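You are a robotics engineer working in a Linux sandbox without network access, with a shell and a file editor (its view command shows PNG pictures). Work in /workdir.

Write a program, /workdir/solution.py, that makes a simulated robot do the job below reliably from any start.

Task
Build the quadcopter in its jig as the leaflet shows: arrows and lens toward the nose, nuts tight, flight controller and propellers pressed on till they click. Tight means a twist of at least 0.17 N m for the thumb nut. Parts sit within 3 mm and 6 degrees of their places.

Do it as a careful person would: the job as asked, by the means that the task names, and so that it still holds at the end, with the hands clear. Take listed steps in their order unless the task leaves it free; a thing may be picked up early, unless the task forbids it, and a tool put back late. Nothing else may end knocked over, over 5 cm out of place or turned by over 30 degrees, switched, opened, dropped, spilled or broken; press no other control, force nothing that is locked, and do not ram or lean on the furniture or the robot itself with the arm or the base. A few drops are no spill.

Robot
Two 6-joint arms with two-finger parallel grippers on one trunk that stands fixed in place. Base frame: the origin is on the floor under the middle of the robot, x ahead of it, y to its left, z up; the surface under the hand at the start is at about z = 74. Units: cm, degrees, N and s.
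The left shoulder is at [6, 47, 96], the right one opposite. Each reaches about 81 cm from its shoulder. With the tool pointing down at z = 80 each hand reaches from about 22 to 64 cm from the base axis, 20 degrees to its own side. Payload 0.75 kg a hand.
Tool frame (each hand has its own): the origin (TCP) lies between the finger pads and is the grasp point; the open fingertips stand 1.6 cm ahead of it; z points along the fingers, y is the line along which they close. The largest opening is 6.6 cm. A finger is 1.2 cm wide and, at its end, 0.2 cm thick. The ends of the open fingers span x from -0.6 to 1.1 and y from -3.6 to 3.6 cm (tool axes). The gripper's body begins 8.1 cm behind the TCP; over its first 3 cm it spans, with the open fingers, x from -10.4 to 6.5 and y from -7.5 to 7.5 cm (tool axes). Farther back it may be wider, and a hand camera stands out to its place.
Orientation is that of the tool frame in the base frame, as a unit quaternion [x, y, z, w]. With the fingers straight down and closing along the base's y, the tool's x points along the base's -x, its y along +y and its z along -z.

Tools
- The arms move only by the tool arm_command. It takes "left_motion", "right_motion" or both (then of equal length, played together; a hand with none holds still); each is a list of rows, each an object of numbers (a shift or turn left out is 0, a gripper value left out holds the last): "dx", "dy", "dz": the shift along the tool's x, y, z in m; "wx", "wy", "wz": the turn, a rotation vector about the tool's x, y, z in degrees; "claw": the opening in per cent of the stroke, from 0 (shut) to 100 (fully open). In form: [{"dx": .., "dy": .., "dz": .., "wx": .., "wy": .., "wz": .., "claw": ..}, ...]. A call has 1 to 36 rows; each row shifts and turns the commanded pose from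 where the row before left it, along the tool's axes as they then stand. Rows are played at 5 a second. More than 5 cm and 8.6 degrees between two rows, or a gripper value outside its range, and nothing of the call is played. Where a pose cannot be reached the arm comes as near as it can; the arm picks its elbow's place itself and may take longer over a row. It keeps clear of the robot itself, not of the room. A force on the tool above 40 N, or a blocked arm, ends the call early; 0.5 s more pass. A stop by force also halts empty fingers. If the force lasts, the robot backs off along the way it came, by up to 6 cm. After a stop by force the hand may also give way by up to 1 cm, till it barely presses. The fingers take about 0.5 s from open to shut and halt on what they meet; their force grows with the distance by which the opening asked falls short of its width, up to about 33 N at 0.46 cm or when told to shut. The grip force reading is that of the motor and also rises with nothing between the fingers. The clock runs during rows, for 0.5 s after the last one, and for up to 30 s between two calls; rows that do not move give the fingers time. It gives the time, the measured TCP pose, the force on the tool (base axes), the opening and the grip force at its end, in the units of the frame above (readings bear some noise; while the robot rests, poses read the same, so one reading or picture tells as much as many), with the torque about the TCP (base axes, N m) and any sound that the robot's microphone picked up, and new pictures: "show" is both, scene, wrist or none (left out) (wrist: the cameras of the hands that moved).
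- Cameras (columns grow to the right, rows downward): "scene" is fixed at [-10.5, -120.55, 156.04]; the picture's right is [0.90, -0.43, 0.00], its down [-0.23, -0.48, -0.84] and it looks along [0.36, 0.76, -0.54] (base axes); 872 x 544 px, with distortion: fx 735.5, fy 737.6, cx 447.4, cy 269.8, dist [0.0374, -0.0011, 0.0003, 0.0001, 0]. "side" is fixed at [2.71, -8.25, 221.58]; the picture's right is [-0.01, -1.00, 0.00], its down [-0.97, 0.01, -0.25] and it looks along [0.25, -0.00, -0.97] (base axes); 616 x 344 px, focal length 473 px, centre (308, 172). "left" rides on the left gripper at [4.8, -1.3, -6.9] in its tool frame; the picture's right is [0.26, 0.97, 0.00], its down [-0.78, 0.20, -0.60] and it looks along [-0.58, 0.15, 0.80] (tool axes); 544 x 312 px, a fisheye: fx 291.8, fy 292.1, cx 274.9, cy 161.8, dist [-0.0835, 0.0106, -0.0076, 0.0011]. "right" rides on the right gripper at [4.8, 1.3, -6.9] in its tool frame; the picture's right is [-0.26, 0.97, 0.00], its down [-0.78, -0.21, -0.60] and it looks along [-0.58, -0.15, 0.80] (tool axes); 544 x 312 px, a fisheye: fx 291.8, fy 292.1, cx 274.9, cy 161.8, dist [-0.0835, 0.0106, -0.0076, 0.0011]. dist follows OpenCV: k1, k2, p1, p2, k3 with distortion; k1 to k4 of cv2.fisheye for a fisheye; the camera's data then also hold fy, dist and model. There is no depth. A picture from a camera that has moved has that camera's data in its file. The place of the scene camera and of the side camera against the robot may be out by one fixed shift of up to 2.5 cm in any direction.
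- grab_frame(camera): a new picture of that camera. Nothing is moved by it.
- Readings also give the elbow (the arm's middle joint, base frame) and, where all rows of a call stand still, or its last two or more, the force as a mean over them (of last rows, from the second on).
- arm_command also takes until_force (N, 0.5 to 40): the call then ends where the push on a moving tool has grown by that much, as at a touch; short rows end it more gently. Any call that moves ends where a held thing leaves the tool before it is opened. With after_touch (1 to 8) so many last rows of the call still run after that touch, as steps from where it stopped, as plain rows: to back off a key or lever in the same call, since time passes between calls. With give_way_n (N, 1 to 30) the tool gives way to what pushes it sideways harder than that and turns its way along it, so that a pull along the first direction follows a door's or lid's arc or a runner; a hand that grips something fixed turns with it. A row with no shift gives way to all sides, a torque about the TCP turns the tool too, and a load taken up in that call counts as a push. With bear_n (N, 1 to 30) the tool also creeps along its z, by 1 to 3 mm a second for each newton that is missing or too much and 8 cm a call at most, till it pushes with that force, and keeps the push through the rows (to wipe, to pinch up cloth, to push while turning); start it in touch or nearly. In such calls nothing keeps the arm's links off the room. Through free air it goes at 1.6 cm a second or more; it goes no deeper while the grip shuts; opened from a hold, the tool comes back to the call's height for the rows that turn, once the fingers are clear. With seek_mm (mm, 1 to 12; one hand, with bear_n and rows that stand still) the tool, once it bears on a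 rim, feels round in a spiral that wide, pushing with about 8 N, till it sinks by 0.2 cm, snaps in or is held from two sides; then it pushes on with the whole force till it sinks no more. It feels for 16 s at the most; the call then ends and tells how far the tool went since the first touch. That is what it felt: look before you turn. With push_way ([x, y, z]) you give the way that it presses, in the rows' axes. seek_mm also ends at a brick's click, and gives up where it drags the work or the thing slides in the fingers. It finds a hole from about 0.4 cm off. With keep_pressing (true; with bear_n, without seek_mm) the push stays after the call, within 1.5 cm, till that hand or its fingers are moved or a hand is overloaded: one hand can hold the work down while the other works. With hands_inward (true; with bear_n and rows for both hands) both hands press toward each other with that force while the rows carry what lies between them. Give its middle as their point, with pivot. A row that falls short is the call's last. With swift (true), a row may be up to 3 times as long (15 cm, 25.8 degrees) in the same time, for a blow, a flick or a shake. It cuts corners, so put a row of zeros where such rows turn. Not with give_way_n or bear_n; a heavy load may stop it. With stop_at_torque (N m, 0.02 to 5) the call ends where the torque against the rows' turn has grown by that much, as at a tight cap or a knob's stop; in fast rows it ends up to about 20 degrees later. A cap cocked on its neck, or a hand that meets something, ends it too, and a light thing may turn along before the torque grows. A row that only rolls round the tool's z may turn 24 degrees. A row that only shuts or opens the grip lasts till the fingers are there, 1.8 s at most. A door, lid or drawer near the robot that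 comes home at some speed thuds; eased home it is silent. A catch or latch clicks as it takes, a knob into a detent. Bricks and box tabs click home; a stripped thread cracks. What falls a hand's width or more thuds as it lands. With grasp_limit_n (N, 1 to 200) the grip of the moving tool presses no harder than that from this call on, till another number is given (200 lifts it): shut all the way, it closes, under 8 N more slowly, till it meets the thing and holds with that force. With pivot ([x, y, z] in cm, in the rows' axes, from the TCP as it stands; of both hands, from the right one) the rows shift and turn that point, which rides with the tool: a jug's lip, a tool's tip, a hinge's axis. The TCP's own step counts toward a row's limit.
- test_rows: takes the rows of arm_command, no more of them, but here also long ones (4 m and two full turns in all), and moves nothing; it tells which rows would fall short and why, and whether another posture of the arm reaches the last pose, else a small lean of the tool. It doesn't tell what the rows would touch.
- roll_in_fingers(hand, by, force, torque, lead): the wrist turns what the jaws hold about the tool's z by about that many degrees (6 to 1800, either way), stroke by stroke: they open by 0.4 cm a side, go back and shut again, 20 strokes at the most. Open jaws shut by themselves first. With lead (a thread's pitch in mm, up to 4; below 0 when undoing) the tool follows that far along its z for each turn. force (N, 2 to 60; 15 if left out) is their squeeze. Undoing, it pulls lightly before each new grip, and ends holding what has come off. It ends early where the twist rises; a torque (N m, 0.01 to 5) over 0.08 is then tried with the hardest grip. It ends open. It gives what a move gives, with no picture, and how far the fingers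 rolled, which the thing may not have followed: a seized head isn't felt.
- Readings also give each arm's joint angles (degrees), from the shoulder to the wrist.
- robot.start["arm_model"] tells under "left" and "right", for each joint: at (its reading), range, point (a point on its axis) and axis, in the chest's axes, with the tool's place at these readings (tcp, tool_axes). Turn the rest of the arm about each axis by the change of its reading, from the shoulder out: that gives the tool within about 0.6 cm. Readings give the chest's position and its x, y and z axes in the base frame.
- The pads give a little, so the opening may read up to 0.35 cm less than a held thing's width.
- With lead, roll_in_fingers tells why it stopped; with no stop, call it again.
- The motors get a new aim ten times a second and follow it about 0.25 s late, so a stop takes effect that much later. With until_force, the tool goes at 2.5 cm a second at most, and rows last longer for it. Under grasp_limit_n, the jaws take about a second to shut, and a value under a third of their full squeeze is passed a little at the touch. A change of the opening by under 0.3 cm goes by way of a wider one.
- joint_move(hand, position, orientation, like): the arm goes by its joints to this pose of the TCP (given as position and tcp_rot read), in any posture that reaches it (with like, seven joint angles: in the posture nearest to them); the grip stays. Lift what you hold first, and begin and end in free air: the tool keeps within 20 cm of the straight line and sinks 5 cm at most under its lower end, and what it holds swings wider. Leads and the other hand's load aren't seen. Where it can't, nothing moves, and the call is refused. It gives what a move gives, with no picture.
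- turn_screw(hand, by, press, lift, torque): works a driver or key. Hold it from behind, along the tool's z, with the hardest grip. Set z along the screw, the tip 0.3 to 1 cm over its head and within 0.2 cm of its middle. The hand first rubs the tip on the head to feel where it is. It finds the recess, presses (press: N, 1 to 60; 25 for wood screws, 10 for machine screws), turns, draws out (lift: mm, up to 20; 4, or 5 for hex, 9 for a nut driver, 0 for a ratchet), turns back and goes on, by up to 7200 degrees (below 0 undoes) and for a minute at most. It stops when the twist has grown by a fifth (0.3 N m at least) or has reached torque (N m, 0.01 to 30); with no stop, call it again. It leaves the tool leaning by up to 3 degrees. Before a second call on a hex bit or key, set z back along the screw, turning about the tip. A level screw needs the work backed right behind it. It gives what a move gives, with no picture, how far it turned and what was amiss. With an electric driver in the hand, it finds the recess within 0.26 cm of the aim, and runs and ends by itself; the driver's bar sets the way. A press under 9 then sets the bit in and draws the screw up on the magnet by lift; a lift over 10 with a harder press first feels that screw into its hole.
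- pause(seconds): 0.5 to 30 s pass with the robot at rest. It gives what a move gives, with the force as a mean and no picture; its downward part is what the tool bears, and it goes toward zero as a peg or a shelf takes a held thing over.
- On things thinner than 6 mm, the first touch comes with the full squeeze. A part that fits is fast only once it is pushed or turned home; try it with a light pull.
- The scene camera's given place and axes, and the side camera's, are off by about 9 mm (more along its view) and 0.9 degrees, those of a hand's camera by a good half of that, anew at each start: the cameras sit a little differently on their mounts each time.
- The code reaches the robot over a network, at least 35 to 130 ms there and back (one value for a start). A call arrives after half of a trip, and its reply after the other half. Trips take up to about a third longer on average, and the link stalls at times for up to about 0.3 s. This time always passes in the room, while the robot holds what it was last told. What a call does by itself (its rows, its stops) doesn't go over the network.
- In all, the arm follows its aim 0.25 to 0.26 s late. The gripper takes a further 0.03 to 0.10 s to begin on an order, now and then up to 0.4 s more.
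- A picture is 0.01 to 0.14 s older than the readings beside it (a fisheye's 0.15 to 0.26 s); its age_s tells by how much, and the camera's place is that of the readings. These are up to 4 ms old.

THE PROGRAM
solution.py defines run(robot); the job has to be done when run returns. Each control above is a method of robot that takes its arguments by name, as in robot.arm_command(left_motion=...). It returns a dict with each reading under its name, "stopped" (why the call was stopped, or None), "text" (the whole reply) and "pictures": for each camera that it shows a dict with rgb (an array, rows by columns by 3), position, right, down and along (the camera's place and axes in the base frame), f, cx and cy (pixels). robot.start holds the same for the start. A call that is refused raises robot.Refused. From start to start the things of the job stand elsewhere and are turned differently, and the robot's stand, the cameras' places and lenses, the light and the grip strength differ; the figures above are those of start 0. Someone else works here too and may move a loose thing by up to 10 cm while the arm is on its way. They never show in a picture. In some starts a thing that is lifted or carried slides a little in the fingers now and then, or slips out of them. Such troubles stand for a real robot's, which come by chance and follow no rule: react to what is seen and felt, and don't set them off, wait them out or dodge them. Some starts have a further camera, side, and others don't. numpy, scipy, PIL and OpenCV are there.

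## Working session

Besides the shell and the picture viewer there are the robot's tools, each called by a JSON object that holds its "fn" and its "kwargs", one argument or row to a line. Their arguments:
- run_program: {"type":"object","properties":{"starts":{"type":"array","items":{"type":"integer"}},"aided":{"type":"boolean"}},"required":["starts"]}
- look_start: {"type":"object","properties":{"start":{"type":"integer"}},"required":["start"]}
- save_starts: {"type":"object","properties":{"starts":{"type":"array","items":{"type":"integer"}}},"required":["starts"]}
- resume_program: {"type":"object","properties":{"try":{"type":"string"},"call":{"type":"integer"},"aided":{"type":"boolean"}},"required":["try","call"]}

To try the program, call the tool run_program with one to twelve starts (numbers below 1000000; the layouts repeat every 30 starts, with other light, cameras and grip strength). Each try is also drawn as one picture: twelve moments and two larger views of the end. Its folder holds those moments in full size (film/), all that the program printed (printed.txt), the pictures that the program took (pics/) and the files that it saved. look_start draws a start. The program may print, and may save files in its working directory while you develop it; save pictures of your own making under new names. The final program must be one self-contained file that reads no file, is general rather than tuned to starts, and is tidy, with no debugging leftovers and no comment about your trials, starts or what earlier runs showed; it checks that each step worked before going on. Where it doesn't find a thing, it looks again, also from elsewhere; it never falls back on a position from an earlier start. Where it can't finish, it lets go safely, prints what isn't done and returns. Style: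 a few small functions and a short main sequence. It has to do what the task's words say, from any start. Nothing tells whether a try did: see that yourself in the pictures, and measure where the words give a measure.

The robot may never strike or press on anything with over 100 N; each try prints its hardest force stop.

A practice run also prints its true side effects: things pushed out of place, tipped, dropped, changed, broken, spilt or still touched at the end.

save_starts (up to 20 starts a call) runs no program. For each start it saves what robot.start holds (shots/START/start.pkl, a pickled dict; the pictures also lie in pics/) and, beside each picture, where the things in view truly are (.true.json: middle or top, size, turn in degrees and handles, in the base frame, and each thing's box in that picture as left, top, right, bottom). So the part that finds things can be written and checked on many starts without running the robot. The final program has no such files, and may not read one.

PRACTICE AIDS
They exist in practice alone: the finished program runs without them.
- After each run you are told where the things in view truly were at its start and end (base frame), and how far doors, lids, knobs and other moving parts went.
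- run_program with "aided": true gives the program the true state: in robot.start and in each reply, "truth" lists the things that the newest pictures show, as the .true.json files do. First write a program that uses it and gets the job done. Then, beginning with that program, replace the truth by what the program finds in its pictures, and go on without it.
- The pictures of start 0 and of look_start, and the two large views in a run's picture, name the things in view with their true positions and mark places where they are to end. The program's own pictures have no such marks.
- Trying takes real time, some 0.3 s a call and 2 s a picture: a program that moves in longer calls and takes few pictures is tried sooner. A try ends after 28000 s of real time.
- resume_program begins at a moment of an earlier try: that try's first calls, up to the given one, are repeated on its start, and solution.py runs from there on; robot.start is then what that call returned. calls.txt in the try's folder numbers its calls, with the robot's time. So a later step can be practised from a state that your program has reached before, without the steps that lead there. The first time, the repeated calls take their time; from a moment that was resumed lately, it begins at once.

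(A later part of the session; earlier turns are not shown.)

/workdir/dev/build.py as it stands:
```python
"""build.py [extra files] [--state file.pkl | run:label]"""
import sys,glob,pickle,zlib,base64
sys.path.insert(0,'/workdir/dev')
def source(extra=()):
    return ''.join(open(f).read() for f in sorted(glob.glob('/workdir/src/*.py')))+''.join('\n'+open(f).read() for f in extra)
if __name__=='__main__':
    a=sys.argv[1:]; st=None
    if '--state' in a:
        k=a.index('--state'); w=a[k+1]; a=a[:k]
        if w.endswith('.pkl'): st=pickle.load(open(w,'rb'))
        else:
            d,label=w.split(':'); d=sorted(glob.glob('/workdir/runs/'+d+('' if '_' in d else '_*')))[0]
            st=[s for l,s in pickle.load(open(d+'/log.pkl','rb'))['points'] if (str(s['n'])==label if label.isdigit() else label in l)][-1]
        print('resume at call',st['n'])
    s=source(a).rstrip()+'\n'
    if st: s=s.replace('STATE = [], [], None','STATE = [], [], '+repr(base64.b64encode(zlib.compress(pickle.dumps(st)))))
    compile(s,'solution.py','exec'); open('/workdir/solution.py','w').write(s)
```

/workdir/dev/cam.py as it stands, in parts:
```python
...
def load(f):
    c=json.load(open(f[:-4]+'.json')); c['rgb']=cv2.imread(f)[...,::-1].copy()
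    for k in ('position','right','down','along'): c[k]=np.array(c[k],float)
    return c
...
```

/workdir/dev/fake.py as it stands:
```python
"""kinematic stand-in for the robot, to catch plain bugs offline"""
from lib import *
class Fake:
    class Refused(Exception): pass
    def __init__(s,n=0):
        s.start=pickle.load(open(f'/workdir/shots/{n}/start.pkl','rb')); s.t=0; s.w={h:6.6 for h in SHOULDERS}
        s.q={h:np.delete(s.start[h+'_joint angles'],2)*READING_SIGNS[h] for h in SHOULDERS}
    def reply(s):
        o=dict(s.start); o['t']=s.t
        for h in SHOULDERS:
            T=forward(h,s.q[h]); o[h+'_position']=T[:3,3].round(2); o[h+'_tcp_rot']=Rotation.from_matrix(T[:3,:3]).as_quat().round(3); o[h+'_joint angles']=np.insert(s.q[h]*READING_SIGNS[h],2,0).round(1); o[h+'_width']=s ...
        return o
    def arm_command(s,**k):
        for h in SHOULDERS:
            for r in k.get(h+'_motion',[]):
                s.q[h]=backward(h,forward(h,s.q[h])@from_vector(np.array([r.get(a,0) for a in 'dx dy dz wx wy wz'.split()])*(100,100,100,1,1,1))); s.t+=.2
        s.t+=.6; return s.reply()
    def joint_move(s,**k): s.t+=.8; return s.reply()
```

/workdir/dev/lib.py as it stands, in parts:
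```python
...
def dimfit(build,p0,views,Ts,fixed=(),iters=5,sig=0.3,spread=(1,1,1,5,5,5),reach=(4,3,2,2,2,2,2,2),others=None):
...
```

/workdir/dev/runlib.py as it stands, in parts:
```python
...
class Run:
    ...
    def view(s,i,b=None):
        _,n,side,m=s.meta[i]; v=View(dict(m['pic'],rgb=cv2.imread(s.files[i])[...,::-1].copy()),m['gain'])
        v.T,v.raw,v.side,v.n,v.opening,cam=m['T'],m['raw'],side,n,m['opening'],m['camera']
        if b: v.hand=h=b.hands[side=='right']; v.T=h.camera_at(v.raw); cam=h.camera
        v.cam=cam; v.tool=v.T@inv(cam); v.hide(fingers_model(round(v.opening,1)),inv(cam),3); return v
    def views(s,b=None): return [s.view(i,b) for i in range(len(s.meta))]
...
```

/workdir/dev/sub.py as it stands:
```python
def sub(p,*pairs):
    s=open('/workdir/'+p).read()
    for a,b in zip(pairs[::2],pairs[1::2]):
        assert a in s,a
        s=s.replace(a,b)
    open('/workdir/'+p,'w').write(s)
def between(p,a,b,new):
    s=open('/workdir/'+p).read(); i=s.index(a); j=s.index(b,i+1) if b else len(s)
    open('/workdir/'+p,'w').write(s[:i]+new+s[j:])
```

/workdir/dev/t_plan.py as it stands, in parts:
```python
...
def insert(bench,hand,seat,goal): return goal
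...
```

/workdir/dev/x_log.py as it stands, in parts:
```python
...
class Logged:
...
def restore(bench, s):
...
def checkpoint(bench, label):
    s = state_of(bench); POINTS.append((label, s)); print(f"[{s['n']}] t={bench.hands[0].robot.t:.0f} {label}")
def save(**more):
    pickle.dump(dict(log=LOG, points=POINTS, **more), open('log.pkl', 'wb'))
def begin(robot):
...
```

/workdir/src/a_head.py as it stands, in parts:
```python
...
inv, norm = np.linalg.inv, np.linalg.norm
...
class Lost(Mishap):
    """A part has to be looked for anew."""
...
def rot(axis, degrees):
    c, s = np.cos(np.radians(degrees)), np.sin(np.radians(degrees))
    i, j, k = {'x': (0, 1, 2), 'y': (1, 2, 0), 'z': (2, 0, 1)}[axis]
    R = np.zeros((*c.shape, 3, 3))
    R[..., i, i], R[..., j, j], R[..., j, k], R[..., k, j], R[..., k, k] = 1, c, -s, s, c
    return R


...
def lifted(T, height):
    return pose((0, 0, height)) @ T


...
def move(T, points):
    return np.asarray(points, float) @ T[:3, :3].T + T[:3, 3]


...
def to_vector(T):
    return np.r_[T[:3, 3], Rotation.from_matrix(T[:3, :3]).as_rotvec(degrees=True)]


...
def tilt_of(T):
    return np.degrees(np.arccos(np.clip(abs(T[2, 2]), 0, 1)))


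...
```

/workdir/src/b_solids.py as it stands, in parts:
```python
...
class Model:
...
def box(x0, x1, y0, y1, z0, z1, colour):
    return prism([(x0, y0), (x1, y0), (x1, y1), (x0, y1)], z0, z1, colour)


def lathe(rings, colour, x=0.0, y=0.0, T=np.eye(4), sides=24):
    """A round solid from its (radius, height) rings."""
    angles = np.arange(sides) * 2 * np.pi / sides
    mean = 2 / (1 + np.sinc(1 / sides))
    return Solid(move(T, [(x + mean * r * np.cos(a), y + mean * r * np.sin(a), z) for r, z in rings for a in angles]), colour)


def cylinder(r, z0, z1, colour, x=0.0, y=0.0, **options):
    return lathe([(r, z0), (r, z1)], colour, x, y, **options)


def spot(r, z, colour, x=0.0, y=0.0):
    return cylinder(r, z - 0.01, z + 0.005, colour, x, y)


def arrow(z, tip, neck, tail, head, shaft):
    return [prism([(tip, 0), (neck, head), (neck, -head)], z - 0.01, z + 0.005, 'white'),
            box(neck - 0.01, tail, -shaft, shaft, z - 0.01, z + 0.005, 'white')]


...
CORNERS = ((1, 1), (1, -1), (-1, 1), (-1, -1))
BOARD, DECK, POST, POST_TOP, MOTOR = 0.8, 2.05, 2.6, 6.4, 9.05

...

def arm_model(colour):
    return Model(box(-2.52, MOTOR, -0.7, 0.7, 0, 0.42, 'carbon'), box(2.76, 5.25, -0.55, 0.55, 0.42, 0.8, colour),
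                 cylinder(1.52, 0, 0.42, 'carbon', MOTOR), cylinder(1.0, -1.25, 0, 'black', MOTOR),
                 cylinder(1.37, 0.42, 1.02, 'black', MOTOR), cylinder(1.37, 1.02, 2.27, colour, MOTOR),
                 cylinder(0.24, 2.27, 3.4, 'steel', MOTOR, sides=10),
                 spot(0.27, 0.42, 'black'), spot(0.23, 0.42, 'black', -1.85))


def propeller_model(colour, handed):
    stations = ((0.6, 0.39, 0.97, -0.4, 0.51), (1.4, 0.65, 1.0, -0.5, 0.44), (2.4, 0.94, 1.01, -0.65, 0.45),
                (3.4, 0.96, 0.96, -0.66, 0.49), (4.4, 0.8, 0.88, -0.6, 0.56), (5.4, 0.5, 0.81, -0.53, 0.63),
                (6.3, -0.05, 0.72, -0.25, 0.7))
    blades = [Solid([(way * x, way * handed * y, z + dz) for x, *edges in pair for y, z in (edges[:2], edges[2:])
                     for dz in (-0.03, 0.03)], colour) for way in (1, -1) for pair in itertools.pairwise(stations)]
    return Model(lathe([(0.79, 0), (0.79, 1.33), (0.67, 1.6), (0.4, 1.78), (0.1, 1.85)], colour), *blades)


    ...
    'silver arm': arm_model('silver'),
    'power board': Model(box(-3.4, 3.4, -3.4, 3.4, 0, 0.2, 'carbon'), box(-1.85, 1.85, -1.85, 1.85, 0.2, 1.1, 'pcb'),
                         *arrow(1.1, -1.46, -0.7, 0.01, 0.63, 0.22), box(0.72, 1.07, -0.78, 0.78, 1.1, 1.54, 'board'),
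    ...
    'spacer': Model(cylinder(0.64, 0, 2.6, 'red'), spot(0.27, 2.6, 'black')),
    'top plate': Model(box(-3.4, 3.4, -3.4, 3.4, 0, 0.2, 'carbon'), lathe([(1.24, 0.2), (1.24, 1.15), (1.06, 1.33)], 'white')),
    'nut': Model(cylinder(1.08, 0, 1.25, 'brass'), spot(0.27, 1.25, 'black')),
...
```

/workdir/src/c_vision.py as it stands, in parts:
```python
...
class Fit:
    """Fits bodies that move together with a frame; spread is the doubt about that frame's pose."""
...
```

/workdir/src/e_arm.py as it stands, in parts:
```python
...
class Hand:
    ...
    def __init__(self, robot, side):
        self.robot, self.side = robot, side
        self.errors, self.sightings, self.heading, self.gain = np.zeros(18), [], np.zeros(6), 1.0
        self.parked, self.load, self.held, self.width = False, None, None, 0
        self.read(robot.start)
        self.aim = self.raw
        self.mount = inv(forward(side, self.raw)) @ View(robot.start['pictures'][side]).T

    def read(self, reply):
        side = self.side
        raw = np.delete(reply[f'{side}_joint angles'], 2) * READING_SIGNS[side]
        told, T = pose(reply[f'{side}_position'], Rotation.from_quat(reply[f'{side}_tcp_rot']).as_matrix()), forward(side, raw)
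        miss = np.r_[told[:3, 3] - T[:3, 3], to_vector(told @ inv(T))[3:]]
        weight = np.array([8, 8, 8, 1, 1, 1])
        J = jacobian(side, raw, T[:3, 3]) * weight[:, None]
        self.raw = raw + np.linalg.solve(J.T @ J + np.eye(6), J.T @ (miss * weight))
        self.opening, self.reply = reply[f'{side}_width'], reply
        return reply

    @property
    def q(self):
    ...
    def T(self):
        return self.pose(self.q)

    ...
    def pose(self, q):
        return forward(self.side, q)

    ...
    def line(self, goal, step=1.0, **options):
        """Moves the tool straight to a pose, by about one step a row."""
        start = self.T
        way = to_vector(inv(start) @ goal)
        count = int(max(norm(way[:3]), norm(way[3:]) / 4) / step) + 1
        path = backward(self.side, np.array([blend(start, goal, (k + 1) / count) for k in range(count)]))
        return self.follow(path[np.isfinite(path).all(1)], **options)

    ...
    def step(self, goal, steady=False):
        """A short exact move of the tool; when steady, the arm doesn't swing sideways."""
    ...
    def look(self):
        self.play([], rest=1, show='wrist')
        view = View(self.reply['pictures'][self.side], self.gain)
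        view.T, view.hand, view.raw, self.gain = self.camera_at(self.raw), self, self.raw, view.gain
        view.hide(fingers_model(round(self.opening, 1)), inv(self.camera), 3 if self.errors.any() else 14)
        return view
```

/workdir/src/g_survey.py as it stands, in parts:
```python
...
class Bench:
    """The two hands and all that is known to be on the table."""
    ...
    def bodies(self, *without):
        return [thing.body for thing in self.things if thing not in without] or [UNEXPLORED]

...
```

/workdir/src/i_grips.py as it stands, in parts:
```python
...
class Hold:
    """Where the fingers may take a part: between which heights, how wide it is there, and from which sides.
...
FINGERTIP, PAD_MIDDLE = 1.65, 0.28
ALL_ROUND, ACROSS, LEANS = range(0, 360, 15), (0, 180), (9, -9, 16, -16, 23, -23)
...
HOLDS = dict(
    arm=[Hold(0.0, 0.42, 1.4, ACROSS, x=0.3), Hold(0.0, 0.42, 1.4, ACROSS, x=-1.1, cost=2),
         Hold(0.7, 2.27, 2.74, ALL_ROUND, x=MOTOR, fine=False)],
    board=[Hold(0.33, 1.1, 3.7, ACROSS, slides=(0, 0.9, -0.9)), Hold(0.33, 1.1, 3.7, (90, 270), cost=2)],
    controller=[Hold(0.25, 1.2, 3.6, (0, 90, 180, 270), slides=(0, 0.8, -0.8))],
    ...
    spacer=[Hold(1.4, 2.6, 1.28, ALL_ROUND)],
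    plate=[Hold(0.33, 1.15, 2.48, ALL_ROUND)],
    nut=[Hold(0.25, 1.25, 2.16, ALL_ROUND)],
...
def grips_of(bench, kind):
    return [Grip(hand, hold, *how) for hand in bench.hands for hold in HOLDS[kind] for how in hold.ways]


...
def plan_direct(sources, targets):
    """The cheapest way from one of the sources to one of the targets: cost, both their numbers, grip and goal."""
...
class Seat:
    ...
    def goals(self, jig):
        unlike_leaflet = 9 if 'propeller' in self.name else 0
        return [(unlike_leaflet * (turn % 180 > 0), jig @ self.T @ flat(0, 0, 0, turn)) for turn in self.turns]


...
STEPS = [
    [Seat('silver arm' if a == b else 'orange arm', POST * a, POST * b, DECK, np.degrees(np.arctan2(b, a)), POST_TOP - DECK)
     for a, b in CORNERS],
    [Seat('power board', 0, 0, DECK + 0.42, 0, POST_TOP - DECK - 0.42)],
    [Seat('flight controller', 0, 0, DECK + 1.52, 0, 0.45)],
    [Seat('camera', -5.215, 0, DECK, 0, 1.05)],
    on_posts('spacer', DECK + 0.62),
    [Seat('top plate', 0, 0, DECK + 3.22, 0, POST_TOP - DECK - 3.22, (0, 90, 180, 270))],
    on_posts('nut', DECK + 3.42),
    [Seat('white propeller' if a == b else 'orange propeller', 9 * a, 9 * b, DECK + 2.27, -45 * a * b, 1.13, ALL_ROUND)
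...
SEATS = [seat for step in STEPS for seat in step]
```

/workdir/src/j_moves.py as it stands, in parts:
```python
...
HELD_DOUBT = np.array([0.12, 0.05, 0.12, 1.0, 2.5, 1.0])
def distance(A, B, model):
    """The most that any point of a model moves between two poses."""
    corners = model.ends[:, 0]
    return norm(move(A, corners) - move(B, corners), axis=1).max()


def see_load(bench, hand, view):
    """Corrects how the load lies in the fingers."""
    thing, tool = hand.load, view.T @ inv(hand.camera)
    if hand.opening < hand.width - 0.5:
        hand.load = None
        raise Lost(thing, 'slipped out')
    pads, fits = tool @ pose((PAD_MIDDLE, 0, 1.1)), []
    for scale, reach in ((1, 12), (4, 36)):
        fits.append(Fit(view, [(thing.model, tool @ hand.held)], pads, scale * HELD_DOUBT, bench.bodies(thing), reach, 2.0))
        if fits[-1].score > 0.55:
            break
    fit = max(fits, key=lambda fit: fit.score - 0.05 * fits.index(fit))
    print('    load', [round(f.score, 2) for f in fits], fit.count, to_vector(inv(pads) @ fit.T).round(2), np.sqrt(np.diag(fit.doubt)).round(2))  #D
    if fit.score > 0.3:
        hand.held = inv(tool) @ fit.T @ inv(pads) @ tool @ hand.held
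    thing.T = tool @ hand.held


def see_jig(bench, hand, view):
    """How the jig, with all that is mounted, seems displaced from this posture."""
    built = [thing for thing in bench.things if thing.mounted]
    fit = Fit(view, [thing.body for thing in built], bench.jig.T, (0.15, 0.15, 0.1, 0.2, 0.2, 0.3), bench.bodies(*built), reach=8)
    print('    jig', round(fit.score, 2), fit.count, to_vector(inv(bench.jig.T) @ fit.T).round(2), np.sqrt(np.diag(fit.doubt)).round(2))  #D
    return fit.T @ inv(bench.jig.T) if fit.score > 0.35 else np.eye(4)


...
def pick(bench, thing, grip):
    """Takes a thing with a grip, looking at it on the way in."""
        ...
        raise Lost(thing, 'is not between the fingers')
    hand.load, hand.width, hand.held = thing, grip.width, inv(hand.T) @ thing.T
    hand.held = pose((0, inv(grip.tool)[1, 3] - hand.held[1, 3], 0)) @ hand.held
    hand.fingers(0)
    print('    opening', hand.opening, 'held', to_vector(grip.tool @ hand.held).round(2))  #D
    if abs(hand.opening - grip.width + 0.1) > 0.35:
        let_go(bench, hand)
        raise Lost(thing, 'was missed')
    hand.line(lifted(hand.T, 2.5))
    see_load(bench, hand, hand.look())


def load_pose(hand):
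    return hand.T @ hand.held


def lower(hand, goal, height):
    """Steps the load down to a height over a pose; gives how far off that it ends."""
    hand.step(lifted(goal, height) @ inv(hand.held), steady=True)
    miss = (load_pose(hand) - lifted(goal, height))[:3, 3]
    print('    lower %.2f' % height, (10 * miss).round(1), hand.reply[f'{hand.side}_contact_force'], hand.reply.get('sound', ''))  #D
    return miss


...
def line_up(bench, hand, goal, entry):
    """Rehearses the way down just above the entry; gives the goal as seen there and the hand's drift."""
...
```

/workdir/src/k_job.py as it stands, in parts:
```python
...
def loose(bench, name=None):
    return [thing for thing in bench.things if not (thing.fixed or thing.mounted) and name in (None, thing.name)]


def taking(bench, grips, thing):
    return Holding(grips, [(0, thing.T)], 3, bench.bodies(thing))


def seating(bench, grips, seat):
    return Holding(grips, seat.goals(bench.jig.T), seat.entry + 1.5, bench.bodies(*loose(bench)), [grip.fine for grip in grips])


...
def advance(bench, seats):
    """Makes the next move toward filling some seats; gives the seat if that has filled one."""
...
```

View /tmp/a.png

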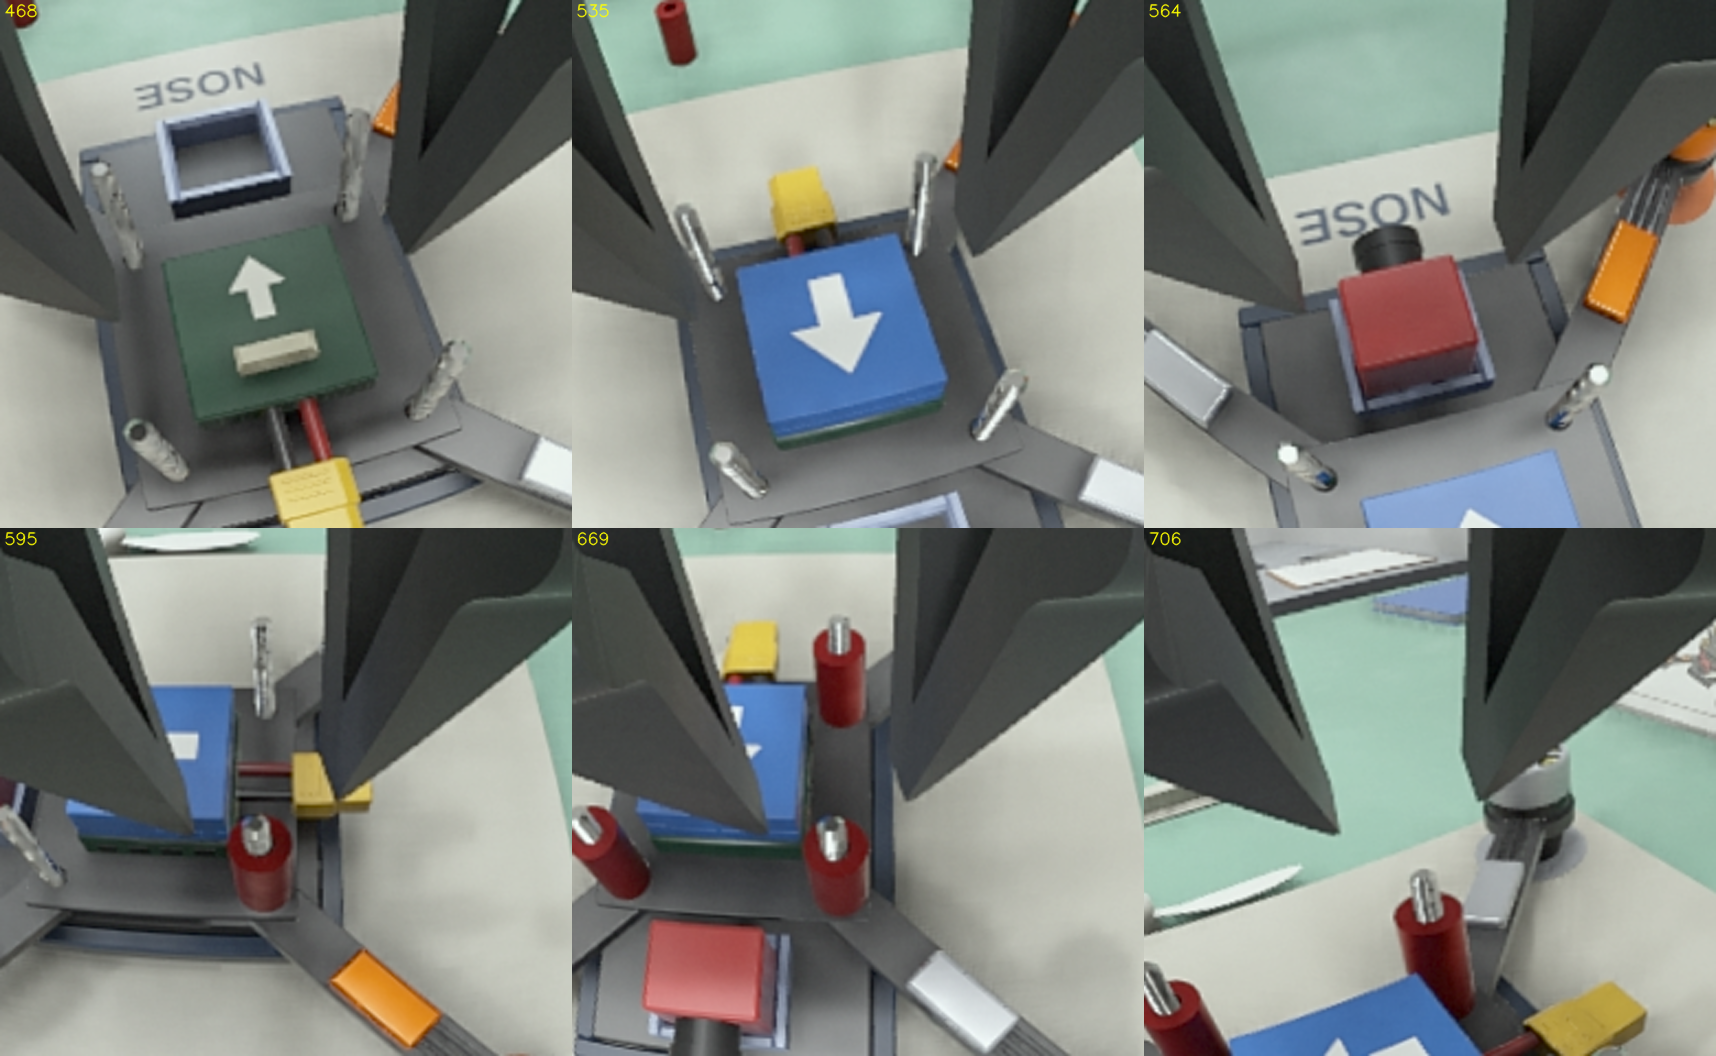

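```bash
cd /workdir && cat > dev/dims.py <<'E'
import sys; sys.path.insert(0,'/workdir/dev')
from runlib import *
def gather(r,name,least=.5,most=40):
    vs,Ts=[],[]
    for i,e in enumerate(r.meta):
        fits=[f[3] for f in r.log if f[0]=='fit' and f[1]==e[1] and f[3]['names']==[name]]
        if not fits or fits[-1]['score']<least: continue
        v=r.view(i); T=fits[-1]['T']
        if v.opening>1 and abs(move(inv(v.tool),T[:3,3])-(PAD_MIDDLE,0,1.1)).max()<1e-1+.25 and any(l.startswith('picked '+name) and s['n']<e[1]<s['n']+120 for l,s in r.points): continue
        vs.append(v); Ts.append(T)
    return vs,Ts
E
python3 - <<'E'
import sys; sys.path.insert(0,'/workdir/dev')
from dims import *
r=Run('017')
# arms: views in which they lie on the table, plus survey views
rs=Run('009_start0'); b=Bench(Logged(Fake(0))); restore(b,pickle.load(open('/tmp/found0.pkl','rb'))); sv=rs.views(b)
for name,col in (('orange arm','anodised'),('silver arm','silver')):
    vs,Ts=gather(r,name); print(name,[v.n for v in vs])
    def build(p):
        return Model(box(p['x0'], MOTOR, -p['w'], p['w'], .5-p['t'], 0.5, 'carbon'), box(p['e0'], p['e1'], -p['ew'], p['ew'], 0.5, p['eh'], col),
                 cylinder(p['r0'], .5-p['t'], 0.5, 'carbon', MOTOR), cylinder(p['rl'], -1.3, .5-p['t'], 'black', MOTOR),
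                 cylinder(p['r1'], 0.5, p['h1'], 'black', MOTOR), cylinder(p['r1'], p['h1'], p['h2'], col, MOTOR),
                 cylinder(p['rs'], p['h2'], p['h3'], 'steel', MOTOR, sides=10),
                 spot(p['ra'], 0.5, 'black'), spot(p['rb'], 0.5, 'black', p['xb']))
    p0=dict(x0=-2.52,w=.7,t=.5,e0=2.76,e1=5.25,ew=.55,eh=.88,r0=1.52,rl=1.0,r1=1.37,h1=1.1,h2=2.33,rs=.24,h3=3.4,ra=.27,rb=.23,xb=-1.84)
    ok=[k for k,v in enumerate(vs) if v.opening>1.5 and np.ptp(Ts[k][:3,3])>0]
    vs=[vs[k] for k in ok]; Ts=[Ts[k] for k in ok]
    dimfit(build,p0,vs,[T@pose((0,0,-.08)) for T in Ts],fixed=(),iters=6,sig=.15,spread=(.15,.15,.1,2,2,2))
E
```

```text
orange arm [200, 202, 205, 208, 229, 232, 234, 237, 256, 258, 261, 289]
rms 0.271 x0=-2.516±0.014, w=0.686±0.003, t=0.490±0.025, e0=2.777±0.012, e1=5.242±0.014, ew=0.565±0.005, eh=0.864±0.014, r0=1.501±0.011, rl=0.983±0.056, r1=1.386±0.008, h1=1.105±0.019, h2=2.224±0.021, rs=0.253±0.011, h3=3.288±0.030, ra=0.258±0.006, rb=0.236±0.006, xb=-1.866±0.013
silver arm [124, 126, 129, 132, 195, 294, 296, 299, 302, 305, 313, 318, 320, 323, 326, 433]
rms 0.301 x0=-2.569±0.016, w=0.694±0.003, t=0.439±0.019, e0=2.753±0.018, e1=5.326±0.023, ew=0.575±0.004, eh=0.861±0.017, r0=1.502±0.009, rl=0.983±0.049, r1=1.374±0.009, h1=1.143±0.021, h2=2.278±0.023, rs=0.232±0.013, h3=3.376±0.038, ra=0.256±0.007, rb=0.227±0.007, xb=-1.878±0.016
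```

```bash
cd /workdir && python3 - <<'E'
import sys; sys.path.insert(0,'/workdir/dev')
from sub import *
between('src/b_solids.py','def arm_model','def propeller_model','''def arm_model(colour):
    return Model(box(-2.53, MOTOR, -0.69, 0.69, 0, 0.5, 'carbon'), box(2.77, 5.27, -0.57, 0.57, 0.5, 0.86, colour),
                 cylinder(1.5, 0, 0.5, 'carbon', MOTOR), cylinder(1.0, -1.3, 0, 'black', MOTOR),
                 cylinder(1.38, 0.5, 1.12, 'black', MOTOR), cylinder(1.38, 1.12, 2.27, colour, MOTOR),
                 cylinder(0.24, 2.27, 3.38, 'steel', MOTOR, sides=10),
                 spot(0.26, 0.5, 'black'), spot(0.23, 0.5, 'black', -1.85))


''')
sub('src/b_solids.py','0.8, 2.05, 2.6','0.8, 2.1, 2.6')
E
python3 - <<'E'
import sys; sys.path.insert(0,'/workdir/dev')
from dims import *
r=Run('017')
vs,Ts=gather(r,'power board'); print([v.n for v in vs]); k=[i for i,v in enumerate(vs) if v.n<446 or v.n>460]; vs=[vs[i] for i in k]; Ts=[Ts[i] for i in k]
def build(p):
    return Model(box(-3.4, 3.4, -3.4, 3.4, .25-p['t'], .25, 'carbon'), box(-p['w'], p['w'], -p['w'], p['w'], 0.25, p['h'], 'pcb'),
                         *arrow(p['h'], p['a0'], p['a1'], p['a2'], p['a3'], p['a4']), box(p['c0'], p['c1'], -p['cw'], p['cw'], p['h'], p['ch'], 'board'),
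                         box(p['y0'], 5.2, -p['yw'], p['yw'], p['yl'], p['yh'], 'yellow'),*[spot(p['r'],.25,'table',POST*a,POST*b) for a,b in CORNERS])
dimfit(build,dict(t=.25,w=1.85,h=1.15,a0=-1.46,a1=-.7,a2=.01,a3=.63,a4=.22,c0=.72,c1=1.07,cw=.78,ch=1.57,y0=3.3,yw=.75,yl=.25,yh=1.05,r=.27),vs,[T@pose((0,0,-.05)) for T in Ts],iters=6,sig=.15,spread=(.15,.15,.1,2,2,2))
vs,Ts=gather(r,'flight controller'); print([v.n for v in vs]); k=[i for i,v in enumerate(vs) if v.n<480 or v.n>530]; vs=[vs[i] for i in k]; Ts=[Ts[i] for i in k]
def build(p): return Model(box(-1.8, 1.8, -1.8, 1.8, 1.2-p['t'], 1.2, 'blue'), *arrow(1.2, p['a0'], p['a1'], p['a2'], p['a3'], p['a4']))
dimfit(build,dict(t=1.2,a0=-1.17,a1=0,a2=1.1,a3=.97,a4=.35),vs,Ts,iters=6,sig=.15,spread=(.15,.15,.1,2,2,2))
vs,Ts=gather(r,'camera'); print([v.n for v in vs]); k=[i for i,v in enumerate(vs) if v.n<548 or v.n>560]; vs=[vs[i] for i in k]; Ts=[Ts[i] for i in k]
def build(p): return Model(box(-p['a'], p['a'], -1.2, 1.2, 2.8-p['t'], 2.8, 'red'), cylinder(p['r'], p['a'], p['l'], 'black', T=pose((0, 0, p['z']), rot('y', -90))))
dimfit(build,dict(a=1,t=2.8,r=.75,l=2,z=1.9),vs,Ts,iters=6,sig=.15,spread=(.15,.15,.1,2,2,2))
vs,Ts=gather(r,'spacer'); print([v.n for v in vs]); k=[i for i,v in enumerate(vs) if v.opening>1.5 and Ts[i][2,3]<75.5]; vs=[vs[i] for i in k]; Ts=[Ts[i] for i in k]
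def build(p): return Model(cylinder(p['r'], 0, 2.6, 'red'), spot(p['q'], 2.6, 'black'))
dimfit(build,dict(r=.64,q=.27),vs,Ts,iters=6,sig=.15,spread=(.15,.15,.1,1,1,.01))
E
grep -n "    see\|    load\|    jig" runs/017_start0/printed.txt | tail -62
```

```text
[436, 438, 441, 444, 468]
rms 0.26 t=0.056±0.044, w=1.855±0.006, h=1.274±0.021, a0=-1.437±0.028, a1=-0.674±0.014, a2=0.032±0.014, a3=0.627±0.026, a4=0.226±0.007, c0=0.794±0.022, c1=1.156±0.012, cw=0.793±0.011, ch=1.814±0.047, y0=3.272±0.020, yw=0.764±0.009, yl=0.271±0.142, yh=1.042±0.089, r=0.239±0.009
[471, 473, 476, 479, 535]
rms 0.161 t=1.192±0.031, a0=-1.143±0.015, a1=0.030±0.012, a2=1.131±0.015, a3=0.972±0.015, a4=0.355±0.006
[538, 540, 543, 546, 564]
rms 0.191 a=0.958±0.008, t=2.864±0.085, r=0.746±0.012, l=1.913±0.026, z=2.063±0.032
[567, 569, 572, 575, 595, 598, 600, 603, 630, 633, 635, 638, 669, 672, 674, 679, 706]
rms 0.199 r=0.638±0.004, q=0.269±0.007
377:    load [0.81] 342 [-0.    0.    0.    0.    0.02  0.01] [0.02 0.01 0.03 0.58 0.48 0.31]
378:    jig 0.67 662 [-0.04 -0.    0.05  0.22 -0.19  0.15] [0.01 0.01 0.02 0.09 0.1  0.09]
380:    load [0.82] 341 [ 0.    0.   -0.01  0.01 -0.05  0.02] [0.02 0.01 0.03 0.57 0.49 0.3 ]
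381:    jig 0.64 719 [-0.06 -0.02  0.03  0.18 -0.08  0.27] [0.01 0.01 0.02 0.09 0.1  0.09]
383:    load [0.82] 341 [-0.   -0.    0.    0.01 -0.    0.  ] [0.02 0.01 0.03 0.57 0.49 0.3 ]
384:    jig 0.65 752 [-0.03 -0.01  0.05  0.18 -0.07  0.3 ] [0.01 0.01 0.02 0.09 0.1  0.08]
414:    see flight controller 0.92 313 [ 0.06  0.08  0.16  0.1   0.05 -0.04]
417:    see camera 0.84 174 [-0.03  0.03 -0.08  0.11 -0.76  0.13]
418:    see camera 0.82 187 [-0.02 -0.01 -0.02  0.06 -0.25 -0.09]
421:    see camera 0.79 220 [-0.03  0.04  0.03  0.38  0.21  0.12]
423:    load [0.74] 146 [ 0.06  0.   -0.03 -0.13 -2.16 -0.1 ] [0.04 0.01 0.05 0.83 0.82 0.5 ]
425:    load [0.76] 150 [ 0.03  0.01 -0.04 -0.28 -0.89  0.12] [0.03 0.01 0.04 0.81 0.82 0.52]
426:    jig 0.54 1044 [-0.04 -0.08  0.   -0.05  0.03  0.05] [0.01 0.01 0.02 0.09 0.14 0.09]
428:    load [0.53, 0.53] 145 [-0.    0.    0.   -0.08 -0.16  0.18] [0.05 0.02 0.06 0.91 1.01 0.65]
429:    jig 0.55 1005 [ 0.01 -0.09  0.   -0.05  0.04  0.07] [0.01 0.01 0.02 0.09 0.12 0.09]
431:    load [0.63] 146 [ 0.    0.    0.    0.03 -0.16  0.04] [0.04 0.02 0.05 0.91 0.89 0.74]
432:    jig 0.56 976 [ 0.01 -0.05 -0.01 -0.14  0.05  0.16] [0.01 0.01 0.02 0.08 0.11 0.08]
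440:    see camera 0.7 145 [-0.05 -0.09 -0.02  0.02  0.26 -0.52]
443:    see spacer 0.83 91 [-0.05 -0.09 -0.01  0.09  0.13  0.  ]
444:    see spacer 0.78 123 [ 0.04 -0.   -0.01 -0.2   0.25  0.01]
447:    see spacer 0.72 147 [-0.04 -0.01  0.    0.16  0.14  0.02]
449:    load [0.72] 90 [-0.02  0.03 -0.01 -0.03  0.24  0.01] [0.05 0.02 0.08 0.62 0.78 1.  ]
451:    load [0.78] 89 [ 0.02  0.   -0.02  0.08  0.03  0.  ] [0.05 0.02 0.09 0.68 0.89 1.  ]
452:    jig 0.64 960 [-0.04  0.03  0.05 -0.05 -0.05  0.06] [0.01 0.01 0.02 0.13 0.1  0.08]
454:    load [0.79] 89 [ 0.01 -0.   -0.02  0.19 -0.09  0.  ] [0.05 0.02 0.09 0.7  0.88 1.  ]
455:    jig 0.63 975 [-0.04  0.    0.03 -0.03 -0.06  0.01] [0.01 0.01 0.02 0.13 0.1  0.09]
457:    load [0.8] 89 [ 0.01  0.   -0.01  0.02 -0.1   0.  ] [0.05 0.02 0.09 0.72 0.87 1.  ]
458:    jig 0.62 968 [-0.07 -0.    0.04 -0.04 -0.06 -0.06] [0.01 0.01 0.02 0.13 0.1  0.09]
468:    see spacer 0.68 73 [ 0.05 -0.1   0.07  0.04  0.15 -0.  ]
471:    see spacer 0.8 91 [ 0.05  0.05  0.01 -0.16  0.25  0.  ]
472:    see spacer 0.75 123 [-0.04 -0.05  0.03 -0.24  0.39  0.  ]
475:    see spacer 0.71 146 [-0.01  0.    0.02 -0.19  0.02  0.01]
477:    load [0.71] 89 [-0.02  0.02 -0.01 -0.03  0.19  0.  ] [0.05 0.02 0.08 0.62 0.8  1.  ]
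479:    load [0.82] 87 [ 0.    0.   -0.   -0.05 -0.13 -0.  ] [0.05 0.02 0.09 0.63 0.94 1.  ]
480:    jig 0.64 1030 [-0.03 -0.01  0.08 -0.23  0.23  0.03] [0.01 0.01 0.02 0.13 0.09 0.08]
482:    load [0.82] 89 [ 0.    0.   -0.   -0.02  0.01 -0.  ] [0.05 0.02 0.09 0.65 0.92 1.  ]
483:    jig 0.64 1028 [-0.03  0.04  0.07 -0.14  0.22 -0.03] [0.01 0.01 0.02 0.13 0.08 0.08]
485:    load [0.84] 90 [ 0.    0.   -0.   -0.09 -0.05 -0.  ] [0.05 0.02 0.09 0.64 0.92 1.  ]
486:    jig 0.63 1019 [-0.05  0.02  0.08 -0.07  0.25 -0.06] [0.01 0.01 0.02 0.13 0.08 0.08]
502:    see spacer 0.63 74 [ 0.02  0.02  0.03 -0.04  0.13 -0.  ]
505:    see spacer 0.83 91 [ 0.07  0.01 -0.04  0.02 -0.06  0.  ]
506:    see spacer 0.73 121 [ 0.04 -0.01 -0.08  0.09 -0.    0.  ]
509:    see spacer 0.73 145 [-0.   -0.02 -0.05  0.1   0.1   0.02]
511:    load [0.71] 83 [-0.03  0.03 -0.01 -0.06 -0.08  0.  ] [0.05 0.02 0.08 0.62 0.81 1.  ]
513:    load [0.69] 85 [ 0.01 -0.   -0.01  0.15  0.13 -0.  ] [0.05 0.02 0.09 0.65 0.84 1.  ]
514:    jig 0.63 964 [ 0.01 -0.02  0.01  0.09 -0.13  0.34] [0.02 0.01 0.02 0.12 0.13 0.09]
516:    load [0.7] 86 [ 0.    0.   -0.01  0.18 -0.04  0.  ] [0.05 0.02 0.09 0.63 0.82 1.  ]
517:    jig 0.62 922 [-0.02  0.03  0.01  0.15 -0.12  0.31] [0.02 0.01 0.02 0.11 0.13 0.09]
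519:    load [0.7] 86 [ 0.    0.   -0.    0.06 -0.06  0.  ] [0.05 0.02 0.09 0.59 0.84 1.  ]
520:    jig 0.63 925 [ 0.01 -0.01 -0.01  0.08 -0.12  0.35] [0.02 0.01 0.02 0.12 0.13 0.09]
542:    see spacer 0.62 77 [-0.01 -0.03  0.02 -0.11  0.12  0.  ]
545:    see spacer 0.85 101 [0.07 0.21 0.19 0.25 0.28 0.  ]
546:    see spacer 0.82 141 [-0.16 -0.08  0.14  0.49 -0.02 -0.  ]
551:    see spacer 0.89 152 [-0.02 -0.02  0.04  0.18 -0.13 -0.02]
553:    load [0.84] 96 [ 0.11  0.02  0.05 -0.2   0.27  0.12] [0.04 0.02 0.06 0.82 1.02 0.93]
555:    load [0.83] 98 [0.01 0.   0.01 0.01 0.15 0.  ] [0.04 0.02 0.07 0.83 1.14 0.93]
556:    jig 0.57 661 [-0.01  0.07  0.05  0.12  0.05  0.12] [0.02 0.03 0.03 0.12 0.1  0.11]
558:    load [0.8] 98 [-0.   -0.    0.   -0.03  0.02  0.03] [0.04 0.02 0.07 0.84 1.15 0.93]
559:    jig 0.5 776 [-0.05  0.15  0.12 -0.19  0.22 -0.28] [0.02 0.03 0.02 0.11 0.1  0.11]
561:    load [0.83] 98 [ 0.   -0.   -0.   -0.01  0.03  0.01] [0.04 0.02 0.07 0.83 1.15 0.93]
562:    jig 0.51 727 [-0.06 -0.    0.08  0.22  0.04  0.22] [0.02 0.03 0.03 0.12 0.09 0.11]
578:    see spacer 0.63 81 [ 0.2   0.1   0.09  0.08  0.04 -0.  ]
```

```bash
cd /workdir && python3 - <<'E'
import sys; sys.path.insert(0,'/workdir/dev')
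from sub import *
between('src/b_solids.py',"    'power board': Model(","    'spacer'","""    'power board': Model(box(-3.4, 3.4, -3.4, 3.4, 0, 0.25, 'carbon'), box(-1.85, 1.85, -1.85, 1.85, 0.25, 1.15, 'pcb'),
                         *arrow(1.15, -1.45, -0.69, 0.02, 0.63, 0.22), box(0.74, 1.09, -0.79, 0.79, 1.15, 1.55, 'board'),
                         box(3.3, 5.2, -0.75, 0.75, 0.25, 1.0, 'yellow')),
    'flight controller': Model(box(-1.8, 1.8, -1.8, 1.8, 0, 1.2, 'blue'), *arrow(1.2, -1.15, 0.02, 1.12, 0.97, 0.35)),
    'camera': Model(box(-1, 1, -1.2, 1.2, 0, 2.8, 'red'), cylinder(0.75, 1, 2, 'black', T=pose((0, 0, 2.0), rot('y', -90)))),
""")
sub('src/b_solids.py',"3.4, 0, 0.2, 'carbon'), lathe([(1.24, 0.2), (1.24, 1.15), (1.06, 1.33)]","3.4, 0, 0.25, 'carbon'), lathe([(1.24, 0.25), (1.24, 1.17), (1.06, 1.35)]")
sub('src/i_grips.py',"Hold(0.0, 0.42, 1.4, ACROSS, x=0.3), Hold(0.0, 0.42,","Hold(0.05, 0.5, 1.4, ACROSS, x=0.3), Hold(0.05, 0.5,",
 "0, 0, DECK + 0.42, 0, POST_TOP - DECK - 0.42)","0, 0, DECK + 0.5, 0, POST_TOP - DECK - 0.5)",
 "DECK + 1.52, 0, 0.45","DECK + 1.65, 0, 0.4","DECK + 0.62","DECK + 0.75","DECK + 3.22, 0, POST_TOP - DECK - 3.22","DECK + 3.35, 0, POST_TOP - DECK - 3.35","DECK + 3.42","DECK + 3.6","DECK, 0, 1.05","DECK, 0, 1.0",
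 "Hold(0.33, 1.1, 3.7, ACROSS, slides=(0, 0.9, -0.9)), Hold(0.33, 1.1,","Hold(0.38, 1.15, 3.7, ACROSS, slides=(0, 0.9, -0.9)), Hold(0.38, 1.15,","Hold(0.33, 1.15, 2.48","Hold(0.38, 1.17, 2.48")
sub('src/e_arm.py',"self.parked, self.load, self.held, self.width = False, None, None, 0","self.parked, self.load, self.held, self.width, self.sounds = False, None, None, 0, ''",
"        self.opening, self.reply = reply[f'{side}_width'], reply\n","        self.opening, self.reply = reply[f'{side}_width'], reply\n        self.sounds += str(reply.get('heard') or '')\n        if reply.get('heard'): print('    HEARD', reply['heard'])  #D\n")
between('src/j_moves.py','def see_load','def see_jig','''def see_load(bench, hand, view, fresh=False):
    """Finds how a fresh load lies in the fingers, or whether one has slid since; gives how far it has."""
    thing, tool = hand.load, view.T @ inv(hand.camera)
    if hand.opening < hand.width - 0.5:
        hand.load = None
        raise Lost(thing, 'slipped out')
    pads, fits = tool @ pose((PAD_MIDDLE, 0, 1.1)), []
    for scale, reach, handicap in ((0.01, 2, 0.2 * fresh), (1, 12, 0.1), (4, 36, 0.16)):
        fit = Fit(view, [(thing.model, tool @ hand.held)], pads, scale * HELD_DOUBT, bench.bodies(thing), reach, 2.0)
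        fits.append((fit.score - handicap, fit))
        if scale == 1 and max(fits[0][1].score, fit.score) > 0.55:
            break
    merit, fit = max(fits, key=lambda item: item[0])
    print('    load', [round(f.score, 2) for _, f in fits], fit.count, to_vector(inv(pads) @ fit.T).round(2))  #D
    before = hand.held
    if merit > 0.2:
        hand.held = inv(tool) @ fit.T @ inv(pads) @ tool @ hand.held
    thing.T = tool @ hand.held
    return distance(before, hand.held, thing.model)


''')
sub('src/j_moves.py',"    hand.line(lifted(hand.T, 2.5))\n    see_load(bench, hand, hand.look())","    hand.line(lifted(hand.T, 2.5))\n    see_load(bench, hand, hand.look(), fresh=True)",", hand.reply.get('sound', ''))",")",
"    built = [thing for thing in bench.things if thing.mounted]\n","    built = [thing for thing in bench.things if thing.mounted and thing.kind not in ('arm', 'propeller')]\n")
E
cat > dev/x_e7.py <<'E'
def reseat(bench):
    for t in bench.things:
        if t.mounted and t is not bench.jig:
            t.T = min((g for s in SEATS if s.name == t.name for _, g in s.goals(bench.jig.T)), key=lambda g: norm(g - t.T))
def run(robot):
    robot, bench = begin(robot)
    try:
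        reseat(bench)
        advance(bench, STEPS[5])
        seat = STEPS[6][3]; grips = grips_of(bench, 'nut'); grips = [g for g in grips if tilt_of(g.tool) < 1]; things = loose(bench, 'nut')
        cost, i, j, grip, goal = plan_direct([taking(bench, grips, t) for t in things], [seating(bench, grips, seat)])
        print(cost, things[i].T[:3, 3], grip.hand.side); hand = grip.hand
        pick(bench, things[i], grip)
        bench.job = hand, SEATS.index(seat), goal; checkpoint(bench, 'picked nut')
        seen, drift = line_up(bench, hand, goal, seat.entry)
        bench.job = hand, SEATS.index(seat), seen; checkpoint(bench, 'lined nut')
        for dx, dy in [(.3, 0), (-.3, 0), (0, .2), (0, -.2), (.15, 0), (-.15, 0), (0, .1), (0, -.1), (.07, 0), (-.07, 0), (0, 0), (0, 0), (0, 0)]:
            aim = pose(np.array([dx, dy, 0]) - drift) @ seen
            hand.step(lifted(aim, seat.entry + 0.85) @ inv(hand.held))
            lower(hand, aim, seat.entry - 0.35)
            print('offset', dx, dy, 'at', (10 * (load_pose(hand) - seen)[:3, 3]).round(1))
        hand.look()
        checkpoint(bench, 'touched nut')
    except Exception:
        traceback.print_exc(file=__import__('sys').stdout)
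    finally:
        save()
E
python3 dev/build.py dev/x_log.py dev/x_e7.py --state 017:706
```

```text
resume at call 706
```

{"fn": "resume_program", "kwargs": {
  "try": "017_start0",
  "call": 706
}}

```text
start 0: the program ran to its end; ended at 912 s after 99 calls; force stops 0; side effects: quad nut3 is still touched; picture: runs/018_start0/film.png
truly, at the start (base frame, cm): orange motor arm middle [38.1, 34.8, 75.8], turned 149.0 degrees; silver motor arm middle [30.1, 16.3, 76.3], turned 80.0 degrees; orange motor arm middle [36.8, 18.7, 76.3], turned 94.0 degrees; silver motor arm middle [48.6, 27.8, 75.8], turned -101.0 degrees; power board middle [28.4, -36.1, 74.8], turned 180.0 degrees; nose camera middle [64.3, -47.7, 75.4], turned -128.0 degrees; red spacer middle [29.1, -14.6, 75.3], turned 91.0 degrees; red spacer middle [46.9, -24.5, 75.3], turned 97.0 degrees; red spacer middle [61.3, -4.8, 75.3], turned -32.0 degrees; red spacer middle [31.6, -46.4, 75.3], turned 108.0 degrees; top plate middle [47.4, -60.9, 74.7], turned 50.0 degrees; orange propeller middle [65.9, 20.4, 74.9], turned 138.0 degrees; white propeller middle [41.0, -26.8, 74.9], turned -26.0 degrees; orange propeller middle [54.6, -46.6, 74.9], turned 142.0 degrees; white propeller middle [41.7, 4.8, 74.9], turned 90.0 degrees; flight controller middle [33.2, -23.6, 74.6], turned 28.0 degrees
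truly, at the end (base frame, cm): orange motor arm middle [51.3, -13.4, 77.1], turned -46.0 degrees; silver motor arm middle [51.3, -2.5, 77.1], turned 46.0 degrees; orange motor arm middle [40.5, -2.7, 77.1], turned 137.0 degrees; silver motor arm middle [40.6, -13.4, 77.1], turned -135.0 degrees; power board middle [46.9, -7.9, 77.4], turned -90.0 degrees; nose camera middle [40.3, -8.0, 77.5], turned -90.0 degrees; red spacer middle [48.6, -10.5, 78.1], turned -160.0 degrees; red spacer middle [43.4, -5.3, 78.1], turned -159.0 degrees; red spacer middle [43.4, -10.5, 78.1], turned 126.0 degrees; top plate middle [46.0, -8.0, 80.1], turned 0.0 degrees; orange propeller middle [65.9, 20.4, 74.9], turned 138.0 degrees; white propeller middle [41.0, -26.8, 74.9], turned -26.0 degrees; orange propeller middle [54.6, -46.6, 74.9], turned 142.0 degrees; white propeller middle [41.7, 4.8, 74.9], turned 90.0 degrees; flight controller middle [46.0, -7.9, 78.4], turned -90.0 degrees; thumb nut middle [66.7, -37.6, 74.8], turned -62.0 degrees
15 0.12 0.16]
   attempt 6 offset [-0.5  0.3 -0.3]
    lower 0.68 [1.9 0.2 3. ] [2.4, 2.5, 7.5]
   stops at 0.94
   attempt 7 offset [-0.7 -1.1 -0.3]
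    lower 0.68 [0.2 0.8 0.6] [0.8, 0.7, 2.0]
    lower 0.35 [ 0.4  0.3 -0.4] [0.3, -0.1, 2.0]
    lower 0.50 [-0.4  0.1 -0.8] [10.6, 9.5, -1.6]
    lower -0.20 [0.  0.3 2.2] [-6.1, -6.6, 5.9]
   stops at -0.01
[754] t=863 inserted top plate
    see top plate 0.96 223 [-0.13 -0.08  0.01  0.11  0.16 -0.12]
[758] t=867 mounted top plate
0.0 [ 36.501 -50.531  74.266] right
    see nut 0.68 119 [ 0.16 -0.01 -0.07 -0.01  0.07 -0.  ]
    see nut 0.58 157 [ 0.04 -0.01 -0.03  0.14  0.15 -0.  ]
    miss 0.9 [ 0.11 -0.01 -0.94 -0.09  0.21 -0.21]
    miss 0 [ 0.   -0.02  0.01 -0.09 -0.   -0.15]
    see nut 0.51 184 [ 0.05 -0.02 -0.08  0.09 -0.13 -0.01]
    opening 2.07 held [-0.03  0.   -0.05  0.2   0.06  0.04]
    load [0.28, 0.62] 123 [-0.07  0.01  0.01  0.1  -0.46  0.  ]
[769] t=880 picked nut
    load [0.48, 0.48, 0.48] 125 [-0.  0. -0.  0. -0. -0.]
    jig 0.72 574 [ 0.02 -0.06 -0.05  0.14 -0.26 -0.03] [0.02 0.01 0.03 0.13 0.12 0.14]
    lower 1.00 [0.9 0.2 0.8] [1.4, 1.2, 2.3]
    load [0.67, 0.67] 125 [-0.  0. -0.  0. -0. -0.]
    jig 0.68 544 [ 0.   -0.06 -0.03  0.27 -0.24 -0.06] [0.02 0.01 0.02 0.11 0.12 0.14]
    lower 1.00 [0.3 0.3 0.1] [0.0, -0.5, 2.2]
    load [0.61, 0.62] 125 [-0.  0. -0.  0. -0. -0.]
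    jig 0.68 545 [ 0.   -0.05 -0.03  0.25 -0.25 -0.09] [0.02 0.01 0.02 0.11 0.12 0.13]
[778] t=889 lined nut
    lower 0.35 [1.4 1.7 5.5] [2.5, 1.3, 11.1]
offset 0.3 0 at [3.8 1.5 8.5]
    lower 0.35 [1.5 0.4 5.7] [-0.6, -1.3, 8.0]
offset -0.3 0 at [-2.1  0.2  8.7]
    lower 0.35 [1.  1.  5.5] [0.6, 0.0, 8.1]
offset 0 0.2 at [0.4 2.8 8.6]
    lower 0.35 [1.6 2.1 3.4] [1.1, 3.8, 3.9]
offset 0 -0.2 at [ 1.1 -0.1  6.4]
    lower 0.35 [1.2 1.6 5.5] [2.5, 1.6, 10.0]
offset 0.15 0 at [2.1 1.3 8.5]
    lower 0.35 [3.  0.2 3.2] [0.9, 1.6, 5.8]
offset -0.15 0 at [ 0.9 -0.   6.2]
    lower 0.35 [2.2 0.9 5.5] [1.3, 0.8, 9.4]
offset 0 0.1 at [1.6 1.7 8.5]
    lower 0.35 [1.1 1.3 3.1] [1.4, 1.8, 5.9]
offset 0 -0.1 at [0.5 0.1 6.2]
    lower 0.35 [1.4 2.1 5.6] [1.9, 1.5, 11.9]
offset 0.07 0 at [1.5 1.9 8.6]
    lower 0.35 [1.9 0.2 3.3] [-0.4, -1.2, 6.0]
offset -0.07 0 at [0.7 0.  6.3]
    lower 0.35 [1.3 0.5 3.3] [0.4, 0.4, 6.6]
offset 0 0 at [0.7 0.3 6.3]
    lower 0.35 [1.2 0.6 3.3] [2.0, 0.4, 8.2]
offset 0 0 at [0.6 0.4 6.3]
    lower 0.35 [1.4 0.8 3.2] [0.9, 2.2, 9.4]
offset 0 0 at [0.9 0.6 6.2]
[805] t=912 touched nut
```

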